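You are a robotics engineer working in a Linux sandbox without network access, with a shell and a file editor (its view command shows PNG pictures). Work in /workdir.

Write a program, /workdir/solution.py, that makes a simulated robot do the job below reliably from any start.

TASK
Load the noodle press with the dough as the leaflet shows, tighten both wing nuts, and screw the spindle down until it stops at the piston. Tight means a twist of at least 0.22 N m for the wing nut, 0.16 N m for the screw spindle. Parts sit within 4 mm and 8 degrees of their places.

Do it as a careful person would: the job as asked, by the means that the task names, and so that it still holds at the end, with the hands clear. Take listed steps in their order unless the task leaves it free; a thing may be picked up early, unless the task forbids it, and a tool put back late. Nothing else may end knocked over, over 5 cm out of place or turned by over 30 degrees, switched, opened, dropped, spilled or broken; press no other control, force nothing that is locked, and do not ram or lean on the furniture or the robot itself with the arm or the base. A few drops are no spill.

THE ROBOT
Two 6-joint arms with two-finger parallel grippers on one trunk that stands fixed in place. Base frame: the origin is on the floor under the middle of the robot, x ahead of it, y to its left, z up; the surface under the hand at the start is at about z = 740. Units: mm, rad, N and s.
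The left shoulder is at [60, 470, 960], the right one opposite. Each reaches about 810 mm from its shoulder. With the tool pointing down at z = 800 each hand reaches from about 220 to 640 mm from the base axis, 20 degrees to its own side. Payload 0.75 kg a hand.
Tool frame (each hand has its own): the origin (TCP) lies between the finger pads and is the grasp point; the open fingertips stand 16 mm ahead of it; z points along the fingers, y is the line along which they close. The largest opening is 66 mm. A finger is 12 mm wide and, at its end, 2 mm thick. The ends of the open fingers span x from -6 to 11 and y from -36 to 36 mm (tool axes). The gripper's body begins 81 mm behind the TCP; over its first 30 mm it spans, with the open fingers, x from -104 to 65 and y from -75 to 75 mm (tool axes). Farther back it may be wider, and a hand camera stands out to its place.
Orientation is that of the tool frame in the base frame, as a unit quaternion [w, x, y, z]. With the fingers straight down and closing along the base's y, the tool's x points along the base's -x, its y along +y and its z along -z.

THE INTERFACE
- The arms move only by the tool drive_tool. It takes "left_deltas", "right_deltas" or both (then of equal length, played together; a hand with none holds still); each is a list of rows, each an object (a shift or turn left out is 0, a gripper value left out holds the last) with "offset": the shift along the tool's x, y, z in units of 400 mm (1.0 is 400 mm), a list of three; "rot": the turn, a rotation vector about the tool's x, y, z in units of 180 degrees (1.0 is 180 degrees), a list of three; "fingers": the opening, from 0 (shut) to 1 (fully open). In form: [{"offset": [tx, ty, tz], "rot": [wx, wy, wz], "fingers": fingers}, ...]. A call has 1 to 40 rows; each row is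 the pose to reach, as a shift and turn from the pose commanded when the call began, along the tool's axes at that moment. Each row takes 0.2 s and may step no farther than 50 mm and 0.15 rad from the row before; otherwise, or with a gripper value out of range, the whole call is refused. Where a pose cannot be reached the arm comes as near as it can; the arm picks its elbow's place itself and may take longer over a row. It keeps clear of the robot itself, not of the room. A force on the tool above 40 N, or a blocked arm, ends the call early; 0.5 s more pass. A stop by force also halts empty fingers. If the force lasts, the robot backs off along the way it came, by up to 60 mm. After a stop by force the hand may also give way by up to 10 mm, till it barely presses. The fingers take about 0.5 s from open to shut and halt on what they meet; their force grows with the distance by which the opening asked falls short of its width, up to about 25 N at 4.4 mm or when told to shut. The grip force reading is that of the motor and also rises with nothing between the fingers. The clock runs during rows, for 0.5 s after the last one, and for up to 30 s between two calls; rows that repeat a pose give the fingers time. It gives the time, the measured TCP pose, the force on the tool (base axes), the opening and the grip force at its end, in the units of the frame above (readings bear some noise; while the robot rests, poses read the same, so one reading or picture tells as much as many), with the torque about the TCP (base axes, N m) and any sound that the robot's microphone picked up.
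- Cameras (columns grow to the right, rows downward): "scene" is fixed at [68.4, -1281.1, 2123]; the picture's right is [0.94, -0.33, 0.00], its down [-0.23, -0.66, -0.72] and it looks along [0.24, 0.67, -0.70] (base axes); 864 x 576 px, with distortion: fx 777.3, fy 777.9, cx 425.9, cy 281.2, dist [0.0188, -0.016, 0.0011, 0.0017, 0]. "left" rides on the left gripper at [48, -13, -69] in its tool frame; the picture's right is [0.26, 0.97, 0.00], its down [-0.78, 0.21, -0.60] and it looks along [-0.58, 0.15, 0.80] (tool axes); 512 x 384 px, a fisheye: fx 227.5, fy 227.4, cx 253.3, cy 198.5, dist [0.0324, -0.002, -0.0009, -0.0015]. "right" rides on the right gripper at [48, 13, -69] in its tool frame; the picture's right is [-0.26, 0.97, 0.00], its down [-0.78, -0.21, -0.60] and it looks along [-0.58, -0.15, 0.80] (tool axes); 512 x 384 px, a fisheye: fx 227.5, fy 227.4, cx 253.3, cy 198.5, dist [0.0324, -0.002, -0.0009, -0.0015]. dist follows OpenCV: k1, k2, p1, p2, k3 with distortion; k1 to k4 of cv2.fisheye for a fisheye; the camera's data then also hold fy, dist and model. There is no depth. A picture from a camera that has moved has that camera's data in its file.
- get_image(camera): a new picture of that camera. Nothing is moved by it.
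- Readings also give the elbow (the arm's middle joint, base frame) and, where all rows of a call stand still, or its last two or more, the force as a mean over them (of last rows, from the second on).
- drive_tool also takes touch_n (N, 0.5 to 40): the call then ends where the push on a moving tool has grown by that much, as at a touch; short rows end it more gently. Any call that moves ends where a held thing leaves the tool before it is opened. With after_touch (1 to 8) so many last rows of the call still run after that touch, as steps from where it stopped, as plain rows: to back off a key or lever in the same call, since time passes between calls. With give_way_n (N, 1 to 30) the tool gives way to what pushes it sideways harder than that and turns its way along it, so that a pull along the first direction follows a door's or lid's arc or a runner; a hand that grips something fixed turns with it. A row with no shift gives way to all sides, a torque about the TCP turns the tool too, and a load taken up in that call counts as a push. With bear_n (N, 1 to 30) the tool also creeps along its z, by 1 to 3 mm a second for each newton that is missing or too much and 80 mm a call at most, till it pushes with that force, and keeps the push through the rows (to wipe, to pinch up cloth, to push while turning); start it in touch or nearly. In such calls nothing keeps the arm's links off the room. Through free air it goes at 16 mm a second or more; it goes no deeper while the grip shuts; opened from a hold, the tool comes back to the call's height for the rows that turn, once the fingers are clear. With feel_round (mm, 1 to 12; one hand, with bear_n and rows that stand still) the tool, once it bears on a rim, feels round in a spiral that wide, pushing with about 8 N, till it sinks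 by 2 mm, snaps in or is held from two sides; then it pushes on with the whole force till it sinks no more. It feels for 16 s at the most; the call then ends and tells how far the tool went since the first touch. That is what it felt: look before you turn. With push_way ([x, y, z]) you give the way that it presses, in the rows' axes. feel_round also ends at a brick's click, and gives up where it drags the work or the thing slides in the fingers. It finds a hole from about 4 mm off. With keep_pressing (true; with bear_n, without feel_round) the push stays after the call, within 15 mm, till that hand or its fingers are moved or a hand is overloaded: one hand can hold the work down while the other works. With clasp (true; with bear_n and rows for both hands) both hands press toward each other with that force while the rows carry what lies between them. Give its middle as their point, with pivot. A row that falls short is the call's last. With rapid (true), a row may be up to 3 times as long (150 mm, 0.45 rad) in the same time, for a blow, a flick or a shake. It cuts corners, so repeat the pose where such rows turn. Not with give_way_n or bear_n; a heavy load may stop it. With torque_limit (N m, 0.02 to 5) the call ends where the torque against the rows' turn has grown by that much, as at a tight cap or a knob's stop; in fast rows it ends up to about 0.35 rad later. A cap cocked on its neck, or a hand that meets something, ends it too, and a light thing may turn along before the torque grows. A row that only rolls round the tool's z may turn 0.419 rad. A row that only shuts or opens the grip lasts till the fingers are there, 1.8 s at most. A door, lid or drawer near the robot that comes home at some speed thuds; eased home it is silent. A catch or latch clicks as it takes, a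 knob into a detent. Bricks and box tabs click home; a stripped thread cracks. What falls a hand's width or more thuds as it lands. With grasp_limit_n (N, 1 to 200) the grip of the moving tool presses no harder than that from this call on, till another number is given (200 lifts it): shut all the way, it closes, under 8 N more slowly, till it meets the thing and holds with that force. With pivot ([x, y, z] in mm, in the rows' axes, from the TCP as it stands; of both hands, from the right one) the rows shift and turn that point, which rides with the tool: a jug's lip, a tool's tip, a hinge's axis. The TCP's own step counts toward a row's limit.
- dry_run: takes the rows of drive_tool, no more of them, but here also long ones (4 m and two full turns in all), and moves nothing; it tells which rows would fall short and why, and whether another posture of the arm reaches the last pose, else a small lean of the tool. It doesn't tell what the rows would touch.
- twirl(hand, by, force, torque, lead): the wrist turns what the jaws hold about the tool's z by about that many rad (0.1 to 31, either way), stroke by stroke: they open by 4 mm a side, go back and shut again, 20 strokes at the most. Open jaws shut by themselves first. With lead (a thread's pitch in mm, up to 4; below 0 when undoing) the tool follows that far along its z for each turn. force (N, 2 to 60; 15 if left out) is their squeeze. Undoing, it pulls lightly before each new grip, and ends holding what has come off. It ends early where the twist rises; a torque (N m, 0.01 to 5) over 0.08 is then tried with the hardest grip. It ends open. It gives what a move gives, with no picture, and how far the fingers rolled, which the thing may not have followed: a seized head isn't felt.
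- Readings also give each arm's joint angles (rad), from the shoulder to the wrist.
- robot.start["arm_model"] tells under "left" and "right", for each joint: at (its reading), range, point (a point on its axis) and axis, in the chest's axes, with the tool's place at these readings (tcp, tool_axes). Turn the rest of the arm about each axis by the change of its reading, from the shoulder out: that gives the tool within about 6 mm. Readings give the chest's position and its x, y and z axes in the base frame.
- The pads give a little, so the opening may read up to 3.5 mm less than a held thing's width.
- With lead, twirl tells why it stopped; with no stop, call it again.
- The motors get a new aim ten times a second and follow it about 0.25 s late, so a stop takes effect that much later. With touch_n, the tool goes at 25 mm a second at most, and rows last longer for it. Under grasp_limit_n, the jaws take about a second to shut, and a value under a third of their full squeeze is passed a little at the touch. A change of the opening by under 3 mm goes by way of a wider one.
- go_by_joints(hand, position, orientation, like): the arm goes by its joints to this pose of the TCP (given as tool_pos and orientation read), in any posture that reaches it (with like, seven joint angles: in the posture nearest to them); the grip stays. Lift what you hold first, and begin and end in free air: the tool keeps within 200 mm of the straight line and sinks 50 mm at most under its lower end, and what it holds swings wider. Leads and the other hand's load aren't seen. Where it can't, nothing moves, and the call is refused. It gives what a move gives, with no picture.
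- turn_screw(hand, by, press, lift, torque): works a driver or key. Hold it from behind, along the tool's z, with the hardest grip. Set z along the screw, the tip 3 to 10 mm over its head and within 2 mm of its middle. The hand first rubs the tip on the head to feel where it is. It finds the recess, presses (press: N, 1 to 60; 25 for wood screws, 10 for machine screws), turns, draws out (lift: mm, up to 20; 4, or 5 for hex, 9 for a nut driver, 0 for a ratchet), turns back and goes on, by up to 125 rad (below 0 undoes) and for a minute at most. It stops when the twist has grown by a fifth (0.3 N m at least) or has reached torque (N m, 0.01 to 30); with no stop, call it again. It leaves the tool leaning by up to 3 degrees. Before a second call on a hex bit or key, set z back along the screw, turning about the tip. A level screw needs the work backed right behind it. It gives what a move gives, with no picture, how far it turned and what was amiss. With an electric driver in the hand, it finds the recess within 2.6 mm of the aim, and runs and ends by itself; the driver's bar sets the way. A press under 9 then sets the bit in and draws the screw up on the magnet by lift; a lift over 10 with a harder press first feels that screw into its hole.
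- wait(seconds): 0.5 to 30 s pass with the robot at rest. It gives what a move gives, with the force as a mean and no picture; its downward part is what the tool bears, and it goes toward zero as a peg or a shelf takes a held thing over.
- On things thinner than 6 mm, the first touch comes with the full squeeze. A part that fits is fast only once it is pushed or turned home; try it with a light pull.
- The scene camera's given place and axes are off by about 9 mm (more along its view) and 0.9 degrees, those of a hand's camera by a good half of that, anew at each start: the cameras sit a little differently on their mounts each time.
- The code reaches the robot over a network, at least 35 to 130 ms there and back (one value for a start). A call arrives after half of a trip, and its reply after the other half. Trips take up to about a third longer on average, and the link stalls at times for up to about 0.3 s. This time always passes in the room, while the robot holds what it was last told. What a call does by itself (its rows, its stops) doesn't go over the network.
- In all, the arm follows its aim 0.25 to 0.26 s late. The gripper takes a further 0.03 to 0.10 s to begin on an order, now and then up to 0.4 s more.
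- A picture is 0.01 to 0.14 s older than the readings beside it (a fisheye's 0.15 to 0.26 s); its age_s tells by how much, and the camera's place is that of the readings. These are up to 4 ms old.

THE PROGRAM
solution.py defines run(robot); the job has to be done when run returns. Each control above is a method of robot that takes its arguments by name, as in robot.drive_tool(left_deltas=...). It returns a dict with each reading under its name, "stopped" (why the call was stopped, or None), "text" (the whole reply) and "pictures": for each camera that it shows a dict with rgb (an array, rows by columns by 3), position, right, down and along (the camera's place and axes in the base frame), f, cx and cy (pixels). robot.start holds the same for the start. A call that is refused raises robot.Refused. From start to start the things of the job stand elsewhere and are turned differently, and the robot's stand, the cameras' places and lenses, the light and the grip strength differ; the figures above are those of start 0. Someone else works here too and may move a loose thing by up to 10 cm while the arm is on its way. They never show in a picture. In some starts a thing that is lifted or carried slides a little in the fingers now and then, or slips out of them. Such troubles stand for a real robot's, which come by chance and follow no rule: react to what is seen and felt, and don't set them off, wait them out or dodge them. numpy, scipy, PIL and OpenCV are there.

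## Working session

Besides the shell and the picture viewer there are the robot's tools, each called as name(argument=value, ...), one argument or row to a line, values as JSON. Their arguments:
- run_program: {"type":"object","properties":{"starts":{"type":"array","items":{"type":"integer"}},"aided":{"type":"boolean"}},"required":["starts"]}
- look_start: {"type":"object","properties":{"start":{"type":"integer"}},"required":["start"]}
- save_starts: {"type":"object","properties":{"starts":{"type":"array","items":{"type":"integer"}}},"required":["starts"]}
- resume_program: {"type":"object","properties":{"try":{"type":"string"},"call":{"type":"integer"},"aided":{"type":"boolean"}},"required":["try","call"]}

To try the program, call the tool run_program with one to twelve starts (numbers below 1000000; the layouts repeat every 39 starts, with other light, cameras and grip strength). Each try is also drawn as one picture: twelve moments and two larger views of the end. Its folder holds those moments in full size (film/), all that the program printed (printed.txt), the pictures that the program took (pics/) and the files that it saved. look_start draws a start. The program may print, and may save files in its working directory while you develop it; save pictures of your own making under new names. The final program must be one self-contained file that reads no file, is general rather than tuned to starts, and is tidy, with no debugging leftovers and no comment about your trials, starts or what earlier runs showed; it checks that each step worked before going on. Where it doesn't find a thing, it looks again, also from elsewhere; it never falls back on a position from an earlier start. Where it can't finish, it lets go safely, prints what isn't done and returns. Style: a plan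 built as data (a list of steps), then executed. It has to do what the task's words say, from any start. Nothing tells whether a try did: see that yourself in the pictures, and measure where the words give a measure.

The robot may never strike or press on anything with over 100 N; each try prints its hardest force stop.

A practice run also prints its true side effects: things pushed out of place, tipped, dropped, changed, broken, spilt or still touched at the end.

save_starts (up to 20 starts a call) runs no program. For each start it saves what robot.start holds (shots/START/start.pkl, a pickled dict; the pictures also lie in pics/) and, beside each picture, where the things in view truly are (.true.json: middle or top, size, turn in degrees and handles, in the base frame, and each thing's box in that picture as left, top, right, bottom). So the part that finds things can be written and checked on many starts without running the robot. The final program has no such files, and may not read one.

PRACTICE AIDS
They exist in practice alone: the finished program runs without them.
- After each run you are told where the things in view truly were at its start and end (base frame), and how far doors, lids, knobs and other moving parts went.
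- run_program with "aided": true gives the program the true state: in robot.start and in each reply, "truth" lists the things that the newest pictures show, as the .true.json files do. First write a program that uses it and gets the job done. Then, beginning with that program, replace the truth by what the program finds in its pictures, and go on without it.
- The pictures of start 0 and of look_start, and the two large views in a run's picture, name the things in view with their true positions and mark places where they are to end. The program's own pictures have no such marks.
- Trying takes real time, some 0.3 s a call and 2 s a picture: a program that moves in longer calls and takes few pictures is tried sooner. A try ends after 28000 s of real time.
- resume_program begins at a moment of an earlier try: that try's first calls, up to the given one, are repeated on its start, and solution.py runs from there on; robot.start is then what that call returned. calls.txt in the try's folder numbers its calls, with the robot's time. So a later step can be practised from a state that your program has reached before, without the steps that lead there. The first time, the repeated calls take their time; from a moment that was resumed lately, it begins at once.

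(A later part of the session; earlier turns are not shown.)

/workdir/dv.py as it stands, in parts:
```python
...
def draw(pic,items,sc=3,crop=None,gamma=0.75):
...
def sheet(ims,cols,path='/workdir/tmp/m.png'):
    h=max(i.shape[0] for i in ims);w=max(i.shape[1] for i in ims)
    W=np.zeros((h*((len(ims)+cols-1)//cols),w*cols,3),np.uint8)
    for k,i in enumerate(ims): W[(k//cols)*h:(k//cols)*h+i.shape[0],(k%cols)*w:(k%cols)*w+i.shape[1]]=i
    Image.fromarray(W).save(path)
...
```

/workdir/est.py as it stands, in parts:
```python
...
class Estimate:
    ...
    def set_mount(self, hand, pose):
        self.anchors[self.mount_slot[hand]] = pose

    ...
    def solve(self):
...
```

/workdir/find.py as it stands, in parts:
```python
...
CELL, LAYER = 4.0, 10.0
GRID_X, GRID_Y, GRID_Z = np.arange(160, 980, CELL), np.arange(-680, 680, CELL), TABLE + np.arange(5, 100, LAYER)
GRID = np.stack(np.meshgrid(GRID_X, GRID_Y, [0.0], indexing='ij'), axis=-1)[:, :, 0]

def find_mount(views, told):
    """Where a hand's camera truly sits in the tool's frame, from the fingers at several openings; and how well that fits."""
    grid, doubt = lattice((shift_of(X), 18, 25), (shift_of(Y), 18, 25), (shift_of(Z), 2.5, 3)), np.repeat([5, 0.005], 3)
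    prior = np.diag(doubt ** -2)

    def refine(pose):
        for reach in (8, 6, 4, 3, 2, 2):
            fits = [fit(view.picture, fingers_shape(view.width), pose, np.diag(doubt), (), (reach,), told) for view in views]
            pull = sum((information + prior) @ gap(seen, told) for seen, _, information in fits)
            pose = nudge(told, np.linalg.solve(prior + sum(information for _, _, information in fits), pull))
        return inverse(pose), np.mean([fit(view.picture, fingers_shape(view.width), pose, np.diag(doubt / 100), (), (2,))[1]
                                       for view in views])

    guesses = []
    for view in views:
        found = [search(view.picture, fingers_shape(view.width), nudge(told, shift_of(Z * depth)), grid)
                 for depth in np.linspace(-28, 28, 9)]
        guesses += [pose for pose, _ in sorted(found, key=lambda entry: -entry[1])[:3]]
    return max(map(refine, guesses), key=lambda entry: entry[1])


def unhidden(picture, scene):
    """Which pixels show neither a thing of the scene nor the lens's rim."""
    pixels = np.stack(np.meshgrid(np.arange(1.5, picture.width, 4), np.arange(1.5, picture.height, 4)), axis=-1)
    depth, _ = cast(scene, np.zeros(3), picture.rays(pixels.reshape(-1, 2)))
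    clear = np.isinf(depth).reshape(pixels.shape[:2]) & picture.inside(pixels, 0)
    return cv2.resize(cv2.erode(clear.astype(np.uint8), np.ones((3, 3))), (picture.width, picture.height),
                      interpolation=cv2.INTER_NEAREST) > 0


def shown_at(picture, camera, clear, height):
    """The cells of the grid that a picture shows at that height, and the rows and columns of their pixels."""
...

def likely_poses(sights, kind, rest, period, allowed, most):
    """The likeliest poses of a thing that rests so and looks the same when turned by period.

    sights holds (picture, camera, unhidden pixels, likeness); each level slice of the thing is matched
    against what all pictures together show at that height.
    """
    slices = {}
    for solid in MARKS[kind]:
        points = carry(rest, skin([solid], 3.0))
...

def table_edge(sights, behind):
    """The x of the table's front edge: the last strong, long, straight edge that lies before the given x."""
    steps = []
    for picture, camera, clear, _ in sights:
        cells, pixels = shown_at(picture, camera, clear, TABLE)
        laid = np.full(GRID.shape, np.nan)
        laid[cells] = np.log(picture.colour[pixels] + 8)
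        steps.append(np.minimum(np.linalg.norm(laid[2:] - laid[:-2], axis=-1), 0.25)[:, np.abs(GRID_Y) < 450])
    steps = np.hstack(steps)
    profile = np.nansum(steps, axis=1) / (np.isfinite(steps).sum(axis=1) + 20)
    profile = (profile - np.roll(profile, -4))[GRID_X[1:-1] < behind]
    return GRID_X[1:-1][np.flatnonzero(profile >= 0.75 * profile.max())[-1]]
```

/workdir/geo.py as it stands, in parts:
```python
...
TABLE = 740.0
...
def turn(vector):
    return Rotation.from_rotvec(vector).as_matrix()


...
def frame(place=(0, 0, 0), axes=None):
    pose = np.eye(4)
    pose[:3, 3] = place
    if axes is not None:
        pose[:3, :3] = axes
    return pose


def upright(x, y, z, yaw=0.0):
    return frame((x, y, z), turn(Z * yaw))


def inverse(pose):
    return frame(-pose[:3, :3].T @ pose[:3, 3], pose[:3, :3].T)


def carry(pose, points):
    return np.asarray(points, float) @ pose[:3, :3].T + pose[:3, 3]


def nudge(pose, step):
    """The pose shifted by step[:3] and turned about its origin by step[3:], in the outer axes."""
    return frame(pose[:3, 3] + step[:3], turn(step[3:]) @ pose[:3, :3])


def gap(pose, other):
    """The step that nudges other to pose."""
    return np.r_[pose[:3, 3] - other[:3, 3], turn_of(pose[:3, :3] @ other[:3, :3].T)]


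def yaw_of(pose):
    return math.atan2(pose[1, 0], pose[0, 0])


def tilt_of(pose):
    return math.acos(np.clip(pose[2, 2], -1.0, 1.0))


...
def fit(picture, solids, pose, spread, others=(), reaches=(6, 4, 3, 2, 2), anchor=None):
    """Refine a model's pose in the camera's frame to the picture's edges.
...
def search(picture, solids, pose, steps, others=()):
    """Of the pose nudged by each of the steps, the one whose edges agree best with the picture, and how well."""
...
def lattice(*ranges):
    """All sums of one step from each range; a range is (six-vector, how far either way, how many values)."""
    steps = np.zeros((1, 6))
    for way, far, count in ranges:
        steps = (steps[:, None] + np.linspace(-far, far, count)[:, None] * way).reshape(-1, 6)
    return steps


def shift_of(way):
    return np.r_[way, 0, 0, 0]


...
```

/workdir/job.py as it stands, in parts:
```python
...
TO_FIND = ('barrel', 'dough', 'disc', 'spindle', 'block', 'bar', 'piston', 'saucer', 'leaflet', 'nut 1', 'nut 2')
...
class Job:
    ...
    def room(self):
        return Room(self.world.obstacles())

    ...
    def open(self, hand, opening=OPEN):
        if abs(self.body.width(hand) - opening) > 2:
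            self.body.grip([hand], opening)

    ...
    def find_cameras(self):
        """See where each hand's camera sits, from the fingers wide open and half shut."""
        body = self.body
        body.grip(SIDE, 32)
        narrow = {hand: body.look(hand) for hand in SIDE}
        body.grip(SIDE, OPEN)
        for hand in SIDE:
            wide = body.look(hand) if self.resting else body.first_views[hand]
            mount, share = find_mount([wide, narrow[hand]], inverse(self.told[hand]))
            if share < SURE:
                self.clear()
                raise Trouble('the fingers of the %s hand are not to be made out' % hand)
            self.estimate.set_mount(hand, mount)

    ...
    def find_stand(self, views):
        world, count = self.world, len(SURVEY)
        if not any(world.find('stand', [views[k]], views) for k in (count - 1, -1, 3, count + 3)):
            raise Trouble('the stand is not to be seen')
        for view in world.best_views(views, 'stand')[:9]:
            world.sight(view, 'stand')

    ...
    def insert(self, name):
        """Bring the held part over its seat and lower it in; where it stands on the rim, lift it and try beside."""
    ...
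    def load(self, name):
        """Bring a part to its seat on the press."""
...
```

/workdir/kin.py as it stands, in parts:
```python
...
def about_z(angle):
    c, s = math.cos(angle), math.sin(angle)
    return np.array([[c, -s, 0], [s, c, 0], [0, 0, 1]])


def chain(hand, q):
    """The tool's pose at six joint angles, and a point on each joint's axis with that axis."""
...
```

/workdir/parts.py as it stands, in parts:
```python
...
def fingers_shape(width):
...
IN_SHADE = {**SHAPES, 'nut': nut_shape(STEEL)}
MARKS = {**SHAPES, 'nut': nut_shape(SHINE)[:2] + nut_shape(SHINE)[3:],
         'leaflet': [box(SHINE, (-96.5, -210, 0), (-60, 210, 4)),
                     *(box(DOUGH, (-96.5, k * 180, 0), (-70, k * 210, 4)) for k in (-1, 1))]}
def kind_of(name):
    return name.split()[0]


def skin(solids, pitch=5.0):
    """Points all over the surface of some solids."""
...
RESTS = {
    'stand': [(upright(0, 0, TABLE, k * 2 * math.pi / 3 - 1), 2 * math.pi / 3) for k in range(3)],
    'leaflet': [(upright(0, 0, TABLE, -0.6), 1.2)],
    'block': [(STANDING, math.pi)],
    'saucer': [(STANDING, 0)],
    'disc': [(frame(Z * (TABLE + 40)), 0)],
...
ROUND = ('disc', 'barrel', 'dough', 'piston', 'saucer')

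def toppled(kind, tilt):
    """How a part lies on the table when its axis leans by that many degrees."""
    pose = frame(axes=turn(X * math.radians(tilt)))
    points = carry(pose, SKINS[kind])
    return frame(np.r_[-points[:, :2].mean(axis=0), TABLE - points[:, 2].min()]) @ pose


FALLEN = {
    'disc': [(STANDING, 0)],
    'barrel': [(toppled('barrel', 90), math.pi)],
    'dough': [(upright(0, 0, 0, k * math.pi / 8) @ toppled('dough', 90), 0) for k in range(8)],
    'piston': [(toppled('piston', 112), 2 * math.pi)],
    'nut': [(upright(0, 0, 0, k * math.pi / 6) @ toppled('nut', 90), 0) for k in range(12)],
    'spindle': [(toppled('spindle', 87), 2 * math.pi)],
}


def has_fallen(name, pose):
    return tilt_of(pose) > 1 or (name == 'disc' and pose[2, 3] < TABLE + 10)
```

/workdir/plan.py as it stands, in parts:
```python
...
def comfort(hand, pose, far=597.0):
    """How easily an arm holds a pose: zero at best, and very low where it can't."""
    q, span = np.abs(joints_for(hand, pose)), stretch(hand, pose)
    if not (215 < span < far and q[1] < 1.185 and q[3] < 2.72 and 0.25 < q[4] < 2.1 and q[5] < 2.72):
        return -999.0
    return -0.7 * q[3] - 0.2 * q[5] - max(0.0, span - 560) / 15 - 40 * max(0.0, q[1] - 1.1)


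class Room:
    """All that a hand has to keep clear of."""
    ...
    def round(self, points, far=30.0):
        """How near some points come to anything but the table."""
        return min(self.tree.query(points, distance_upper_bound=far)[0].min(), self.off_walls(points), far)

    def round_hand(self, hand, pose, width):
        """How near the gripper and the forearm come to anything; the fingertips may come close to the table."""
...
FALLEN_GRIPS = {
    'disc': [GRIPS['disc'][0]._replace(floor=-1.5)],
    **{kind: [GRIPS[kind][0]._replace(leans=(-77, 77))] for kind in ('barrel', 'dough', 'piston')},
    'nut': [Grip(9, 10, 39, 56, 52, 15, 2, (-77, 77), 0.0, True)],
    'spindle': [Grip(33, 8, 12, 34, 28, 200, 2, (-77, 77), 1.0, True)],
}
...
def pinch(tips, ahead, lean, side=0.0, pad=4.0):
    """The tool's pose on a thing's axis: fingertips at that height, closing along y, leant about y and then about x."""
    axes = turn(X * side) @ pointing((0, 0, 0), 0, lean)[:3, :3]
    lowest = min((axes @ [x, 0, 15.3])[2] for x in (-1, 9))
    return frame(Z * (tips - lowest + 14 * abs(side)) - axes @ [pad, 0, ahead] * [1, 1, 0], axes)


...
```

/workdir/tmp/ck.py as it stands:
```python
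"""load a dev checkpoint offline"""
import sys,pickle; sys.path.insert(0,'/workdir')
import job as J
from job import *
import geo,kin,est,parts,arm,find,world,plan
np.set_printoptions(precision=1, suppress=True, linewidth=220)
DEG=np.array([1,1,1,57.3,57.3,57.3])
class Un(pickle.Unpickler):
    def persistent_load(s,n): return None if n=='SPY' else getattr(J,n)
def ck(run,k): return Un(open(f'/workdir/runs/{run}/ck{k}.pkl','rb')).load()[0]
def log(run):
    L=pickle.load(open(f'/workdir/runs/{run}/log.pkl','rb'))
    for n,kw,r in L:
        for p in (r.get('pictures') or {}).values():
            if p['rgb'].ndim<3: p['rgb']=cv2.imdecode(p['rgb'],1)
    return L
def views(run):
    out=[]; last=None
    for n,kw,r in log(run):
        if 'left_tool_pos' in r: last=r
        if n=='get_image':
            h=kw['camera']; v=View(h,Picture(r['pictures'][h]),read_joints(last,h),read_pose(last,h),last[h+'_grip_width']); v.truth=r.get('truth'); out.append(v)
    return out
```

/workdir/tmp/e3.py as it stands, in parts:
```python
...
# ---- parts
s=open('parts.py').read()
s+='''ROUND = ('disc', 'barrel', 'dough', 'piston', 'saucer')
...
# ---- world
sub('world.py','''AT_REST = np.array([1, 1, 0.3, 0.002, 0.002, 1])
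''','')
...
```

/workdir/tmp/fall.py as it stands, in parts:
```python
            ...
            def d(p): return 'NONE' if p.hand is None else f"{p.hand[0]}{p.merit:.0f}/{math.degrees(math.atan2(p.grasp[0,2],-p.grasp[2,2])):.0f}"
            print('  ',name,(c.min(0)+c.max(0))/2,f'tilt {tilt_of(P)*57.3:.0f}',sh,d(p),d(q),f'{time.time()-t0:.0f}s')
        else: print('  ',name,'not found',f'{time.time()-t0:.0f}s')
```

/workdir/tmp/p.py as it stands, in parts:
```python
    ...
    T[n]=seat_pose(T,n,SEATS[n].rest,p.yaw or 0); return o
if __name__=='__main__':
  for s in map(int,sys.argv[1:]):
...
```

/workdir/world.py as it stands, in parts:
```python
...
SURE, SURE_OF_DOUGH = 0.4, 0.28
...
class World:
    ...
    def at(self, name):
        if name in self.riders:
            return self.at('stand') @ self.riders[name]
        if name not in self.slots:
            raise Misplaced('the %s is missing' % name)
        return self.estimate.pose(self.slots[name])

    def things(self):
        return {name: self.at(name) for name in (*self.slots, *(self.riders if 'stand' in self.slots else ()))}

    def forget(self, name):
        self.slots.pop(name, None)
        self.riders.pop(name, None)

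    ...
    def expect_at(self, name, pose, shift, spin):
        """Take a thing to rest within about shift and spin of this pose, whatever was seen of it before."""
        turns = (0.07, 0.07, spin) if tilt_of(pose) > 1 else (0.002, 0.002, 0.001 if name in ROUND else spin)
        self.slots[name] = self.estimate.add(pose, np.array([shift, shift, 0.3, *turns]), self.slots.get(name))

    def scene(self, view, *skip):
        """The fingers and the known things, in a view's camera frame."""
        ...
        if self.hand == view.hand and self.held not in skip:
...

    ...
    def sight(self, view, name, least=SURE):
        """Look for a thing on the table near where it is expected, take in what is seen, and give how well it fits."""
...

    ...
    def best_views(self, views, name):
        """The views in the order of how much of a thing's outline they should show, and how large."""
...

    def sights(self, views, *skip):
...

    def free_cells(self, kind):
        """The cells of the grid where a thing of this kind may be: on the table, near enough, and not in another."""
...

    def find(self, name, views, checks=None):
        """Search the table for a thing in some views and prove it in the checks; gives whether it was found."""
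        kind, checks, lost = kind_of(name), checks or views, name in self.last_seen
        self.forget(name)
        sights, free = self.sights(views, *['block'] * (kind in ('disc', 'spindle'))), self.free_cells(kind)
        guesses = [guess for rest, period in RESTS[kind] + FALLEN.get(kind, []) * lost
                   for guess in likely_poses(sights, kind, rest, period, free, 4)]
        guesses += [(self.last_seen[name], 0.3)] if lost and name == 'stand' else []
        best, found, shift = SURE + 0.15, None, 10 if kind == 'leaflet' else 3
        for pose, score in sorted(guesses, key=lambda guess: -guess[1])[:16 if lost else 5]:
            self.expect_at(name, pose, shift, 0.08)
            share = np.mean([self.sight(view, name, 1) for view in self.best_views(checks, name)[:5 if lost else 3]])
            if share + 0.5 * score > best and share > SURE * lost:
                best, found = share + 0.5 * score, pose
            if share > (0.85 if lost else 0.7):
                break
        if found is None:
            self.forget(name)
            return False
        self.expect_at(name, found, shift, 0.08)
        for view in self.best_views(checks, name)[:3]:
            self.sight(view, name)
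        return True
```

```bash
cd /workdir && grep -n "nut" runs/040_start13/trace.txt | cut -c1-150 | head -40; grep -n "find nut" runs/040_start17/trace.txt; grep -n "RECOVER\|find .* False" runs/040_start17/trace.txt
```

```text
54:#33 t51   sight nut 1 p14 0.82 [ 397.4 -140.7] 59.1 d [ 1.4 -4.7] TRUE [405.0, -138.0] z0.0 yaw-121.0 tilt0
55:#33 t51   sight nut 1 p14 0.78 [ 397.7 -141.3] 59.2 d [ 0.3 -0.6] TRUE [405.0, -138.0] z0.0 yaw-121.0 tilt0
56:#33 t51   sight nut 1 p14 0.81 [ 397.7 -141.2] 59.1 d [0.  0.1] TRUE [405.0, -138.0] z0.0 yaw-121.0 tilt0
57:#33 t51  find nut 1 True
58:#33 t51  find nut 2 False
59:#59 t116  find nut 2 False
109:#85 t160   sight nut 1 p38 0.79 [ 396.1 -141.1] 58.6 d [ 4.1 -5.1] TRUE [405.0, -138.0] z0.0 yaw-121.0 tilt0
110:#85 t160   sight nut 1 p38 0.84 [ 396.5 -141. ] 58.5 d [0.4 0.1] TRUE [405.0, -138.0] z0.0 yaw-121.0 tilt0
111:#85 t160   sight nut 1 p38 0.77 [ 396.6 -141.2] 58.6 d [ 0.2 -0.2] TRUE [405.0, -138.0] z0.0 yaw-121.0 tilt0
112:#85 t160  find nut 1 True
113:#85 t160  find nut 2 False
114:#111 t226  find nut 2 False
164:#137 t269   sight nut 1 p62 0.74 [ 395.8 -141.3] 57.7 d [ 3.8 -5.3] TRUE [405.0, -138.0] z0.0 yaw-121.0 tilt0
165:#137 t269   sight nut 1 p62 0.84 [ 396.1 -141. ] 58.1 d [0.3 0.3] TRUE [405.0, -138.0] z0.0 yaw-121.0 tilt0
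166:#137 t269   sight nut 1 p62 0.80 [ 396.1 -141.2] 58.1 d [ 0.  -0.2] TRUE [405.0, -138.0] z0.0 yaw-121.0 tilt0
167:#137 t269  find nut 1 True
168:#137 t269  find nut 2 False
169:#163 t334  find nut 2 False
219:#189 t378   sight nut 1 p86 0.78 [ 394.9 -139.9] 58.5 d [ 2.9 -7.9] TRUE [405.0, -138.0] z0.0 yaw-121.0 tilt0
220:#189 t378   sight nut 1 p86 0.76 [ 395.5 -140.3] 58.5 d [ 0.6 -0.4] TRUE [405.0, -138.0] z0.0 yaw-121.0 tilt0
221:#189 t378   sight nut 1 p86 0.84 [ 395.7 -140.8] 58.4 d [ 0.2 -0.5] TRUE [405.0, -138.0] z0.0 yaw-121.0 tilt0
222:#189 t378  find nut 1 True
223:#189 t378  find nut 2 False
224:#215 t445  find nut 2 False
274:#241 t488   sight nut 1 p110 0.80 [ 395.2 -140.5] 58.0 d [ 3.2 -8.5] TRUE [405.0, -138.0] z0.0 yaw-121.0 tilt0
275:#241 t488   sight nut 1 p110 0.79 [ 395.4 -140.4] 58.2 d [0.2 0.1] TRUE [405.0, -138.0] z0.0 yaw-121.0 tilt0
276:#241 t488   sight nut 1 p110 0.80 [ 395.6 -140.6] 58.2 d [ 0.2 -0.3] TRUE [405.0, -138.0] z0.0 yaw-121.0 tilt0
277:#241 t488  find nut 1 True
278:#241 t488  find nut 2 False
279:#267 t556  find nut 2 False
329:#293 t598   sight nut 1 p134 0.77 [ 394.4 -140. ] 58.4 d [ 2.4 -8. ] TRUE [405.0, -138.0] z0.0 yaw-121.0 tilt0
330:#293 t598   sight nut 1 p134 0.82 [ 395.1 -140.2] 58.8 d [ 0.7 -0.1] TRUE [405.0, -138.0] z0.0 yaw-121.0 tilt0
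331:#293 t598   sight nut 1 p134 0.83 [ 395.3 -140.6] 58.8 d [ 0.2 -0.5] TRUE [405.0, -138.0] z0.0 yaw-121.0 tilt0
332:#293 t598  find nut 1 True
333:#293 t598  find nut 2 False
334:#319 t668  find nut 2 False
384:#345 t711   sight nut 1 p158 0.79 [ 394.9 -140. ] 58.6 d [ 2.9 -8. ] TRUE [405.0, -138.0] z0.0 yaw-121.0 tilt0
385:#345 t711   sight nut 1 p158 0.81 [ 395.4 -140.2] 58.9 d [ 0.5 -0.1] TRUE [405.0, -138.0] z0.0 yaw-121.0 tilt0
386:#345 t711   sight nut 1 p158 0.77 [ 395.5 -140.6] 58.7 d [ 0.1 -0.5] TRUE [405.0, -138.0] z0.0 yaw-121.0 tilt0
387:#345 t711  find nut 1 True
54:#33 t53  find nut 1 True
55:#33 t53  find nut 2 False
59:#59 t119  find nut 2 True
46:#33 t53  find saucer False
55:#33 t53  find nut 2 False
```

```bash
cd /workdir && cat > tmp/n13.py <<'E'
import sys; sys.path.insert(0,'tmp')
from ck import *
from dv import draw, sheet
run=sys.argv[1]; V=views(run); j=ck(run,1); w=j.world; vs=V[2:14]
j.find_stand(vs); w.edge=table_edge(w.sights(vs,'stand'),w.at('stand')[0,3]-70); print('edge',w.edge, w.at('stand')[:3,3])
for n in TO_FIND[:-1]: print(n,w.find(n,vs), n in w.slots and w.at(n)[:2,3])
s=w.sights(vs); g=likely_poses(s,'nut',*RESTS['nut'][0],w.free_cells('nut'),8)
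for p,sc in g:
    w.expect_at('nut 2',p,3,0.08); print(p[:2,3],round(yaw_of(p)*57.3),round(float(sc),2),[round(w.sight(v,'nut 2',1),2) for v in w.best_views(vs,'nut 2')[:3]])
sheet([draw(v.picture,[],1.0) for v in vs[6:12]],3)
E
python3 tmp/n13.py 040_start13
```

```text
edge 276.0 [513.65  63.55 739.97]
barrel True [338.42  63.41]
dough True [401.27 252.8 ]
disc True [628.73 318.57]
spindle True [599.2  267.14]
block True [613.24 291.99]
bar True [ 529.88 -232.3 ]
piston True [385.34 -43.55]
saucer True [417.41 383.45]
leaflet True [ 790.2  -302.88]
nut 1 True [ 397.72 -141.21]
[ 632. -656.] 86 0.37 [0.32, 0.08, 0.06]
[ 684. -600.] 115 0.35 [0.36, 0.26, 0.14]
[ 632. -624.] 86 0.35 [0.27, 0.06, 0.04]
[ 704. -624.] 143 0.32 [0.21, 0.45, 0.22]
[ 728. -656.] 172 0.31 [0.2, 0.28, 0.18]
[ 632. -600.] 86 0.31 [0.34, 0.09, 0.26]
[ 312. -236.] 29 0.29 [0.75, 0.67, 0.62]
[ 680. -248.] 86 0.25 [0.31, 0.24, 0.31]
```

View /workdir/tmp/m.png

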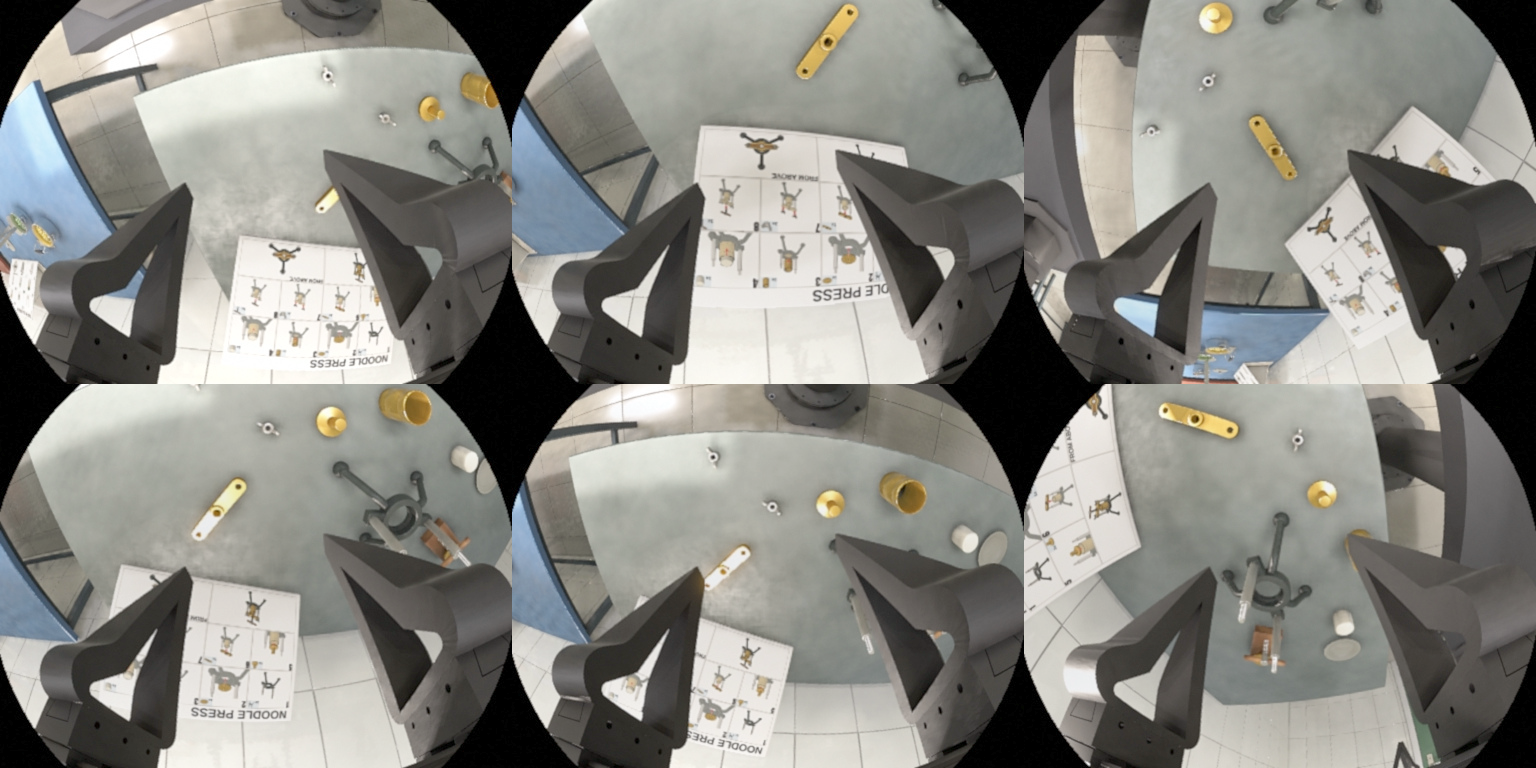

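```bash
cd /workdir && cat > tmp/x.py <<'E'
import sys; sys.path.insert(0,'tmp')
from ck import *
g=FALLEN_GRIPS['nut'][0]; room=Room({})
for lean in range(-77,78,7):
    grasp=upright(0,0,0,math.pi/2)@pinch(g.tips,g.ahead,math.radians(lean))
    print(lean,[round(room.round_hand('right',upright(400,-250,TABLE,y)@grasp,w),1) for y,w in ((0,66),(0,52))],[round(comfort('right',upright(400,-250,TABLE,y)@grasp),1) for y in np.radians(range(-150,180,60))])
E
python3 tmp/x.py; python3 - <<'E'
import sys; sys.path.insert(0,'/workdir/tmp')
from ck import *
L=[r for n,kw,r in log('039_start105') if n=='get_image']
ims=[list(L[k]['pictures'].values())[0]['rgb'] for k in (61,62,64,66,67,78)]
ims=[cv2.resize(im[100:300,130:400],None,fx=2,fy=2,interpolation=cv2.INTER_CUBIC) for im in ims]
cv2.imwrite('/workdir/tmp/m.png',np.vstack([np.hstack(ims[:3]),np.hstack(ims[3:])])[...,::-1])
E
```

```text
-77 [np.float64(-74.9), np.float64(-74.9)] [np.float64(-0.9), -999.0, -999.0, np.float64(-0.8), np.float64(-1.5), np.float64(-1.6)]
-70 [np.float64(-57.8), np.float64(-57.8)] [np.float64(-0.8), -999.0, -999.0, np.float64(-0.8), np.float64(-1.5), np.float64(-1.6)]
-63 [np.float64(-39.8), np.float64(-39.8)] [np.float64(-0.8), -999.0, -999.0, np.float64(-0.8), np.float64(-1.5), np.float64(-1.6)]
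-56 [np.float64(-21.1), np.float64(-21.1)] [np.float64(-0.8), np.float64(-4.2), -999.0, np.float64(-0.7), np.float64(-1.5), np.float64(-1.6)]
-49 [np.float64(-1.9), np.float64(-1.9)] [np.float64(-0.7), np.float64(-0.3), np.float64(-0.2), np.float64(-0.7), np.float64(-1.5), np.float64(-1.6)]
-42 [np.float64(17.5), np.float64(17.5)] [np.float64(-0.7), np.float64(-0.3), np.float64(-0.2), np.float64(-0.7), np.float64(-1.4), np.float64(-1.6)]
-35 [np.float64(19.1), np.float64(19.1)] [np.float64(-0.7), np.float64(-0.2), np.float64(-0.2), np.float64(-0.6), np.float64(-1.3), np.float64(-1.4)]
-28 [np.float64(19.0), np.float64(19.0)] [np.float64(-0.6), np.float64(-0.2), np.float64(-0.2), np.float64(-0.6), np.float64(-1.1), np.float64(-1.2)]
-21 [np.float64(19.0), np.float64(19.0)] [np.float64(-0.6), np.float64(-0.2), np.float64(-0.2), np.float64(-0.5), np.float64(-0.9), np.float64(-0.9)]
-14 [np.float64(19.0), np.float64(19.0)] [np.float64(-0.5), np.float64(-0.2), np.float64(-0.1), np.float64(-0.5), np.float64(-0.7), np.float64(-0.7)]
-7 [np.float64(19.0), np.float64(19.0)] [np.float64(-0.4), np.float64(-0.2), np.float64(-0.1), np.float64(-0.4), np.float64(-0.6), np.float64(-0.6)]
0 [np.float64(19.0), np.float64(19.0)] [np.float64(-0.3), np.float64(-0.1), np.float64(-0.1), np.float64(-0.3), np.float64(-0.5), np.float64(-0.5)]
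7 [np.float64(19.0), np.float64(19.0)] [np.float64(-0.5), np.float64(-0.2), np.float64(-0.2), np.float64(-0.5), np.float64(-0.6), -999.0]
14 [np.float64(19.0), np.float64(19.0)] [np.float64(-0.6), np.float64(-0.4), np.float64(-0.4), np.float64(-0.6), np.float64(-0.6), -999.0]
21 [np.float64(19.0), np.float64(19.0)] [np.float64(-0.8), np.float64(-0.7), np.float64(-0.7), np.float64(-0.8), -999.0, -999.0]
28 [np.float64(19.0), np.float64(19.0)] [np.float64(-0.9), np.float64(-1.2), np.float64(-1.3), np.float64(-0.9), -999.0, -999.0]
35 [np.float64(19.0), np.float64(19.0)] [np.float64(-0.9), np.float64(-1.6), np.float64(-1.7), np.float64(-1.0), -999.0, -999.0]
42 [np.float64(19.0), np.float64(19.0)] [np.float64(-1.0), np.float64(-1.9), np.float64(-2.0), np.float64(-1.1), -999.0, -999.0]
49 [np.float64(19.0), np.float64(19.0)] [np.float64(-1.1), -999.0, -999.0, np.float64(-1.1), -999.0, -999.0]
56 [np.float64(10.6), np.float64(10.6)] [np.float64(-1.1), -999.0, -999.0, np.float64(-1.2), -999.0, -999.0]
63 [np.float64(-2.2), np.float64(-2.2)] [np.float64(-1.2), -999.0, -999.0, np.float64(-1.2), -999.0, -999.0]
70 [np.float64(-14.7), np.float64(-14.7)] [np.float64(-1.2), -999.0, -999.0, np.float64(-1.3), -999.0, -999.0]
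77 [np.float64(-26.9), np.float64(-26.9)] [np.float64(-1.2), -999.0, -999.0, np.float64(-1.3), -999.0, -999.0]
```

View /workdir/tmp/m.png

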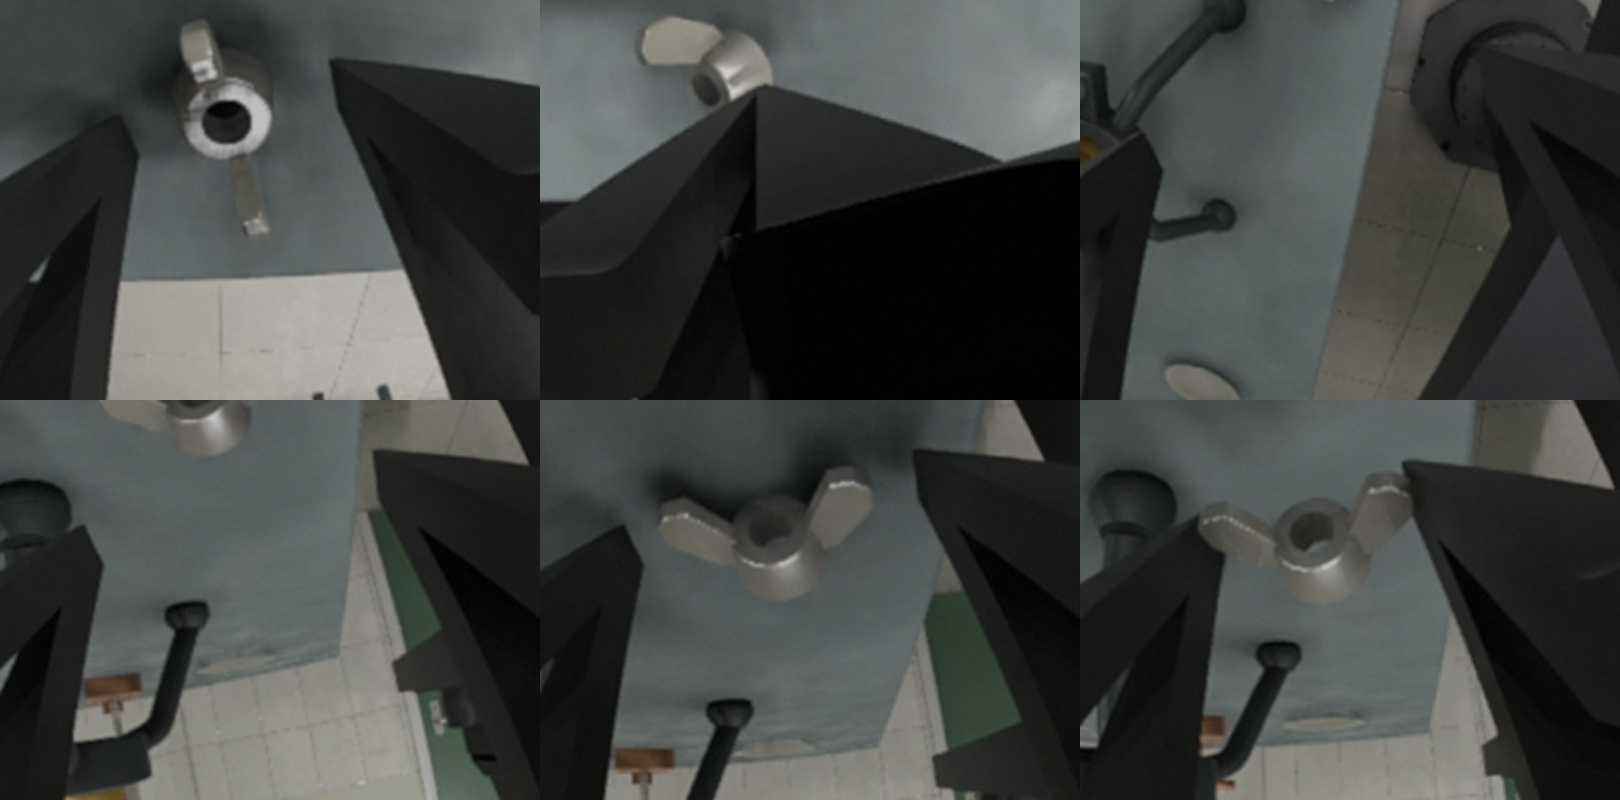

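```bash
cd /workdir && mkdir -p bak && cp *.py bak/ && python3 - <<'E'
import sys
sys.path.insert(0,'tmp'); from sub import sub
s=open('find.py').read()
a=s.index('def find_mount'); b=s.index('def unhidden')
s=s[:a]+'''def fit_all(shots, pose, doubt, anchor):
    """Refine a pose to several pictures at once, and give how well it fits; a shot is (picture, camera, solids, others)."""
    prior = np.diag(doubt ** -2)

    def fitted(picture, camera, solids, others, doubt, reach, anchor):
        back, axes = inverse(camera), block_diag(camera[:3, :3], camera[:3, :3])
        seen, share, information = fit(picture, solids, back @ pose, axes.T * doubt, others, (reach,), back @ anchor)
        return camera @ seen, share, axes @ information @ axes.T

    for reach in (8, 6, 4, 3, 2, 2):
        fits = [fitted(*shot, doubt, reach, anchor) for shot in shots]
        pull = sum((information + prior) @ gap(seen, anchor) for seen, _, information in fits)
        pose = nudge(anchor, np.linalg.solve(prior + sum(information for _, _, information in fits), pull))
    return pose, np.mean([fitted(*shot, doubt / 100, 2, pose)[1] for shot in shots])


def find_mount(views, told):
    """Where the tool truly is in its camera's frame, from the fingers at several openings; and how well that fits."""
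    grid, guesses = lattice((shift_of(X), 18, 25), (shift_of(Y), 18, 25), (shift_of(Z), 2.5, 3)), []
    shots = [(view.picture, frame(), fingers_shape(view.width), ()) for view in views]
    for picture, _, solids, _ in shots:
        found = [search(picture, solids, nudge(told, shift_of(Z * depth)), grid) for depth in np.linspace(-28, 28, 9)]
        guesses += [pose for pose, _ in sorted(found, key=lambda entry: -entry[1])[:3]]
    return max((fit_all(shots, pose, np.repeat([5, 0.005], 3), told) for pose in guesses), key=lambda entry: entry[1])


'''+s[b:]
a=s.index('def likely_poses'); b=s.index('def table_edge')
s=s[:a]+'''def layers_in(sights):
    """A function that gives how much all pictures together show a stuff over the grid at a height.

    sights holds (picture, camera, unhidden pixels, likeness).
    """
    @functools.lru_cache(None)
    def layer(height, stuff):
        total, count = np.zeros(GRID.shape[:2], np.float32), np.full(GRID.shape[:2], 0.5, np.float32)
        for picture, camera, clear, like in sights:
            cells, pixels = shown_at(picture, camera, clear, height)
            total[cells] += like[stuff][pixels]
            count[cells] += 1
        return total / count

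    return layer


def likely_poses(layer, kind, rest, period, allowed, most, lifts=(0,)):
    """The likeliest poses, with their scores, of a thing that rests so and looks the same when turned by period.

    Each level slice of the thing is matched against the layer at its height.
    """
    slices = {}
    for solid in MARKS[kind]:
        points = carry(rest, skin([solid], 3.0))
        for height in GRID_Z:
            cut = points[np.abs(points[:, 2] - height) <= LAYER / 2]
            if len(cut) > 5:
                slices.setdefault((height, solid.stuff), []).append(cut)
    reach = max(np.linalg.norm(cut[:, :2], axis=1).max() for cuts in slices.values() for cut in cuts)
    half, yaws = int(reach / CELL) + 8, np.arange(0, period + 1e-6, min(15 / reach, 0.5))
    window = tuple(slice(max(cells.min() - half, 0), cells.max() + half) for cells in np.nonzero(allowed))
    scores = np.zeros((len(yaws), len(lifts)) + allowed[window].shape, np.float32)
    for ((height, stuff), cuts), (k, yaw) in itertools.product(slices.items(), enumerate(yaws)):
        shape = np.zeros((2 * half + 1, 2 * half + 1), np.float32)
        for cut in cuts:
            corners = np.rint(cut @ about_z(yaw).T / CELL)[:, [1, 0]].astype(np.int32) + half
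            cv2.fillConvexPoly(shape, cv2.convexHull(np.ascontiguousarray(corners)), 1)
        margin = cv2.dilate(shape, np.ones((9, 9))) - cv2.dilate(shape, np.ones((3, 3)))
        kernel = (shape / shape.sum() - margin / margin.sum()) / len(slices)
        scores[k] += [cv2.filter2D(layer(height + lift, stuff)[window], -1, kernel) for lift in lifts]
    best, found, apart = np.where(allowed[window], scores.max(axis=(0, 1)), -1), [], max(5, half // 5)
    for _ in range(most):
        i, j = np.unravel_index(best.argmax(), best.shape)
        k, lift = np.unravel_index(scores[..., i, j].argmax(), scores.shape[:2])
        found.append((upright(*GRID[window][i, j, :2], lifts[lift], yaws[k]) @ rest, best[i, j]))
        best[max(i - apart, 0):i + apart + 1, max(j - apart, 0):j + apart + 1] = -1
    return found


'''+s[b:]
open('find.py','w').write(s)
sub('job.py',"""            mount, share = find_mount([wide, narrow[hand]], inverse(self.told[hand]))""","""            tool, share = find_mount([wide, narrow[hand]], inverse(self.told[hand]))""")
sub('job.py',"self.estimate.set_mount(hand, mount)","self.estimate.set_mount(hand, inverse(tool))")
sub('parts.py','''def toppled(kind, tilt):
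    """How a part lies on the table when its axis leans by that many degrees."""
    pose = frame(axes=turn(X * math.radians(tilt)))''','''def toppled(kind, tilt, roll=0):
    """How a part rests on the table when it is rolled about its axis and leans by that many degrees."""
    pose = frame(axes=turn(X * math.radians(tilt)) @ about_z(math.radians(roll)))''')
sub('parts.py','''    'spindle': [(toppled('spindle', 87), 2 * math.pi)],
}
''','''    'spindle': [(toppled('spindle', 87), 2 * math.pi)],
}


def any_rests(kind):
    """A choice of all the ways in which a part may lean on other things."""
    tilts = range(0, 91 if kind in ('disc', 'barrel', 'dough') else 121, 15 if kind == 'disc' else 22)
    return [(toppled(kind, tilt, roll), 2 * math.pi) for tilt in tilts for roll in range(0, 180 if tilt and kind not in ROUND else 1, 45)]
''')
s=open('world.py').read()
a=s.index('    def find(self')
s=s[:a]+'''    def resting_poses(self, name, views, lost):
        """Where the views suggest that a thing rests on the table, with scores; the likeliest first."""
        kind = kind_of(name)
        layer, free = layers_in(self.sights(views, *['block'] * (kind in ('disc', 'spindle')))), self.free_cells(kind)
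        guesses = [guess for rests, most in ((RESTS[kind], 16), (FALLEN.get(kind, []) * lost, 4))
                   for rest, period in rests for guess in likely_poses(layer, kind, rest, period, free, most)]
        guesses += [(self.last_seen[name], 0.3)] if lost and name == 'stand' else []
        return sorted(guesses, key=lambda guess: lost and np.linalg.norm(gap(guess[0], self.last_seen[name])[:2]) / 2000 - guess[1]
                      or -guess[1])[:24]

    def leaning_poses(self, name, views):
        """Where the views suggest that a lost part lies on other things near its last place, with scores."""
        kind = kind_of(name)
        near = np.linalg.norm(GRID[..., :2] - self.last_seen[name][:2, 3], axis=-1) < 110
        layer = layers_in(self.sights(views, 'block', 'saucer', *['stand'] * (kind not in ('nut', 'spindle'))))
        guesses = [guess for rest, period in any_rests(kind)
                   for guess in likely_poses(layer, kind, rest, period, near, 2, np.arange(0, 200, LAYER))]
        for pose, score in sorted(guesses, key=lambda guess: -guess[1])[:10]:
            self.expect_at(name, pose, 3, 0.08)
            shots = [(view.picture, self.estimate.camera(view), IN_SHADE[kind], self.scene(view, name))
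                     for view in self.best_views(views, name)[:4]]
            for _ in range(2):
                pose, share = fit_all(shots, pose, np.repeat([6, 0.15], 3), pose)
            yield pose, score

    def find(self, name, views, checks=None):
        """Search for a thing in some views and prove it in the checks; gives whether it was found."""
        checks, lost = checks or views, name in self.last_seen
        self.forget(name)
        best, found, shift = SURE + 0.15, None, 10 if name == 'leaflet' else 3
        guesses = self.resting_poses(name, views, lost)
        for pose, score in itertools.chain(guesses, self.leaning_poses(name, views) if lost and name != 'stand' else ()):
            self.expect_at(name, pose, shift, 0.08)
            share = np.mean([self.sight(view, name, 1) for view in self.best_views(checks, name)[:5 if lost else 3]])
            self.forget(name)
            if share + 0.5 * score > best and share > SURE * lost:
                best, found = share + 0.5 * score, pose
            if share > (0.85 if lost else 0.7):
                break
        if found is not None:
            self.expect_at(name, found, shift, 0.08)
            for view in self.best_views(checks, name)[:3]:
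                self.sight(view, name)
        return found is not None
'''
open('world.py','w').write(s)
E
cat > tmp/loose.py <<'E'
import sys,time,pickle; sys.path.insert(0,'tmp')
from ck import *
from dv import draw, sheet
def desc(p,name):
    c=carry(p,[0,0,{'disc':2,'spindle':46,'nut':12,'bar':10,'piston':22,'barrel':35,'dough':22}[kind_of(name)]]); return f'{c} tilt {tilt_of(p)*57.3:.0f}'
def case(run,name):
    V=views(run)
    if run.startswith('040'):
        notes=pickle.load(open(f'runs/{run}/notes.pkl','rb')); k=[n[0] for n in notes].index(name); _,a,b,t=notes[k]
        w=ck(run,21+k).world
    else:
        k,a,b,near=CASES[run]; w=ck(run,k).world; w.forget(name); w.last_seen[name]=upright(*near,TABLE); t=[t for t in V[a].truth if name in t['name']][0]
    return w,V[a:b],t
CASES={'039_start89':(2,17,20,(510,300)),'039_start105':(8,63,66,(334,-254))}
if __name__=='__main__':
  ims=[]
  for arg in sys.argv[1:]:
    run,name=arg.split(':'); name=name.replace('_',' '); w,vs,t=case(run,name); print('==',run,name,t['centre'],t['tilt'])
    t0=time.time(); R=[]
    for tag,gs in (('rest',lambda:w.resting_poses(name,vs,True)[:3]),('lean',lambda:w.leaning_poses(name,vs))):
        for p,sc in gs():
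            w.expect_at(name,p,3,0.08); sh=[round(w.sight(v,name,1),2) for v in vs]; w.forget(name)
            print('  ',tag,desc(p,name),round(float(sc),2),sh,f'{time.time()-t0:.0f}s')
E
python3 tmp/loose.py 039_start89:disc 040_start5:disc 040_start5:spindle 040_start7:spindle 040_start11:spindle
```

```text
== 039_start89 disc [512.0, 280.0, 774.0] 160
   rest [528. 280. 742.] tilt 0 0.5 [0.0, 0.0, 0.0] 0s
   rest [508. 284. 782.] tilt 0 0.49 [0.47, 0.57, 0.49] 0s
   rest [504. 284. 742.] tilt 0 0.31 [0.57, 0.79, 0.61] 0s
   lean [507.78 282.08 777.03] tilt 20 0.51 [0.87, 0.77, 0.92] 6s
   lean [506.69 282.26 779.11] tilt 21 0.49 [0.87, 0.75, 0.91] 6s
   lean [524.   280.   748.76] tilt 15 0.47 [0.0, 0.0, 0.0] 6s
   lean [506.25 282.35 779.94] tilt 20 0.45 [0.82, 0.77, 0.91] 6s
   lean [504.09 285.55 762.38] tilt 44 0.44 [0.46, 0.41, 0.37] 7s
   lean [507.27 282.   778.28] tilt 17 0.42 [0.76, 0.67, 0.82] 7s
   lean [496.66 286.85 795.13] tilt 112 0.42 [0.52, 0.61, 0.51] 7s
   lean [507.06 282.17 778.38] tilt 21 0.42 [0.94, 0.76, 0.94] 8s
   lean [481.57 289.42 819.85] tilt 50 0.41 [0.24, 0.33, 0.29] 8s
   lean [475.76 296.39 823.38] tilt 89 0.41 [0.5, 0.3, 0.48] 8s
== 040_start5 disc [350.0, 317.0, 749.0] 11
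   rest [324. -96. 742.] tilt 0 0.4 [0.0, 0.0, 0.56] 0s
   rest [320. -44. 782.] tilt 0 0.3 [0.0, 0.0, 0.4] 0s
   rest [408. 632. 782.] tilt 0 0.24 [0.18, 0.28, 0.0] 0s
   lean [349.92 316.22 747.99] tilt 7 0.57 [0.86, 0.96, 0.96] 5s
   lean [349.84 316.28 748.46] tilt 7 0.55 [0.87, 0.96, 0.96] 5s
   lean [349.59 316.17 748.6 ] tilt 10 0.52 [0.85, 0.96, 0.96] 5s
   lean [348.57 315.63 747.87] tilt 23 0.48 [0.8, 0.76, 0.74] 6s
   lean [343.87 314.19 764.76] tilt 42 0.47 [0.42, 0.39, 0.4] 6s
   lean [332.66 317.73 770.47] tilt 57 0.47 [0.28, 0.3, 0.36] 6s
   lean [333.25 316.   768.08] tilt 106 0.46 [0.45, 0.3, 0.37] 6s
   lean [347.18 315.44 749.64] tilt 18 0.39 [0.67, 0.74, 0.78] 7s
   lean [349.23 316.59 751.18] tilt 8 0.38 [0.95, 0.96, 0.96] 7s
   lean [359.98 315.72 763.65] tilt 86 0.36 [0.39, 0.23, 0.25] 7s
== 040_start5 spindle [505.0, 292.0, 810.0] 0
   rest [528. 292. 786.] tilt 0 0.29 [0.6, 0.42, 0.39] 1s
   rest [504. 292. 786.] tilt 0 0.2 [0.26, 0.27, 0.2] 1s
   rest [562.04 291.07 748.4 ] tilt 87 0.23 [0.48, 0.18, 0.26] 1s
   lean [501.6  290.51 858.6 ] tilt 24 0.36 [0.15, 0.13, 0.15] 101s
   lean [517.86 290.34 813.63] tilt 19 0.32 [0.54, 0.57, 0.59] 101s
   lean [507.07 290.9  846.28] tilt 45 0.32 [0.13, 0.19, 0.16] 102s
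   lean [377.73 284.27 779.09] tilt 4 0.32 [0.1, 0.1, 0.09] 102s
   lean [513.99 291.12 812.44] tilt 13 0.31 [0.63, 0.66, 0.59] 102s
   lean [523.63 291.25 810.95] tilt 24 0.31 [0.14, 0.24, 0.18] 103s
   lean [517.31 292.38 825.96] tilt 25 0.3 [0.47, 0.43, 0.42] 103s
   lean [505.85 290.98 810.41] tilt 1 0.3 [0.74, 0.68, 0.72] 103s
   lean [501.68 289.45 859.74] tilt 23 0.3 [0.09, 0.2, 0.21] 104s
   lean [536.04 286.27 818.04] tilt 43 0.29 [0.13, 0.17, 0.16] 104s
== 040_start7 spindle [643.0, 140.0, 798.0] 24
   rest [690.01 140.96 748.4 ] tilt 87 0.18 [0.4, 0.42, 0.42] 1s
   rest [648. 128. 786.] tilt 0 0.15 [0.29, 0.29, 0.25] 1s
   rest [673.34 146.93 748.4 ] tilt 87 0.17 [0.36, 0.32, 0.29] 1s
   lean [634.71 135.83 835.1 ] tilt 23 0.36 [0.2, 0.21, 0.17] 104s
   lean [646.51 132.48 798.32] tilt 25 0.31 [0.71, 0.73, 0.77] 104s
   lean [635.2  141.14 836.95] tilt 25 0.31 [0.1, 0.14, 0.29] 104s
   lean [656.18 141.18 802.69] tilt 36 0.31 [0.42, 0.2, 0.32] 105s
   lean [639.26 137.84 826.45] tilt 20 0.3 [0.25, 0.26, 0.35] 105s
   lean [633.2  146.92 834.94] tilt 47 0.28 [0.14, 0.16, 0.21] 106s
   lean [698.3  240.69 749.11] tilt 91 0.26 [0.44, 0.28, 0.53] 106s
   lean [676.78 169.26 768.05] tilt 85 0.26 [0.22, 0.32, 0.24] 107s
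   lean [649.41 139.11 798.24] tilt 24 0.24 [0.36, 0.26, 0.34] 107s
   lean [647.44 236.42 779.48] tilt 81 0.24 [0.32, 0.39, 0.47] 108s
== 040_start11 spindle [523.0, 283.0, 772.0] 87
   rest [488. 280. 786.] tilt 0 0.4 [0.19, 0.21, 0.27] 1s
   rest [512. 284. 786.] tilt 0 0.39 [0.31, 0.18, 0.28] 1s
   rest [534.71 286.77 748.4 ] tilt 87 0.35 [0.77, 0.8, 0.76] 1s
   lean [491.15 281.1  780.5 ] tilt 5 0.41 [0.26, 0.26, 0.25] 101s
   lean [523.53 287.43 795.47] tilt 63 0.4 [0.34, 0.29, 0.27] 102s
   lean [512.34 283.28 779.76] tilt 5 0.4 [0.33, 0.22, 0.31] 102s
   lean [571.4  297.12 752.08] tilt 36 0.39 [0.51, 0.52, 0.53] 102s
   lean [518.4  285.37 782.27] tilt 46 0.37 [0.23, 0.23, 0.22] 103s
   lean [513.69 279.68 781.97] tilt 24 0.37 [0.27, 0.32, 0.21] 103s
   lean [486.49 281.1  785.18] tilt 24 0.36 [0.3, 0.36, 0.39] 103s
   lean [532.66 290.28 792.53] tilt 83 0.36 [0.29, 0.24, 0.23] 104s
   lean [521.29 285.89 770.1 ] tilt 82 0.35 [0.68, 0.7, 0.7] 105s
   lean [524.27 287.36 782.15] tilt 107 0.35 [0.67, 0.66, 0.72] 106s
```

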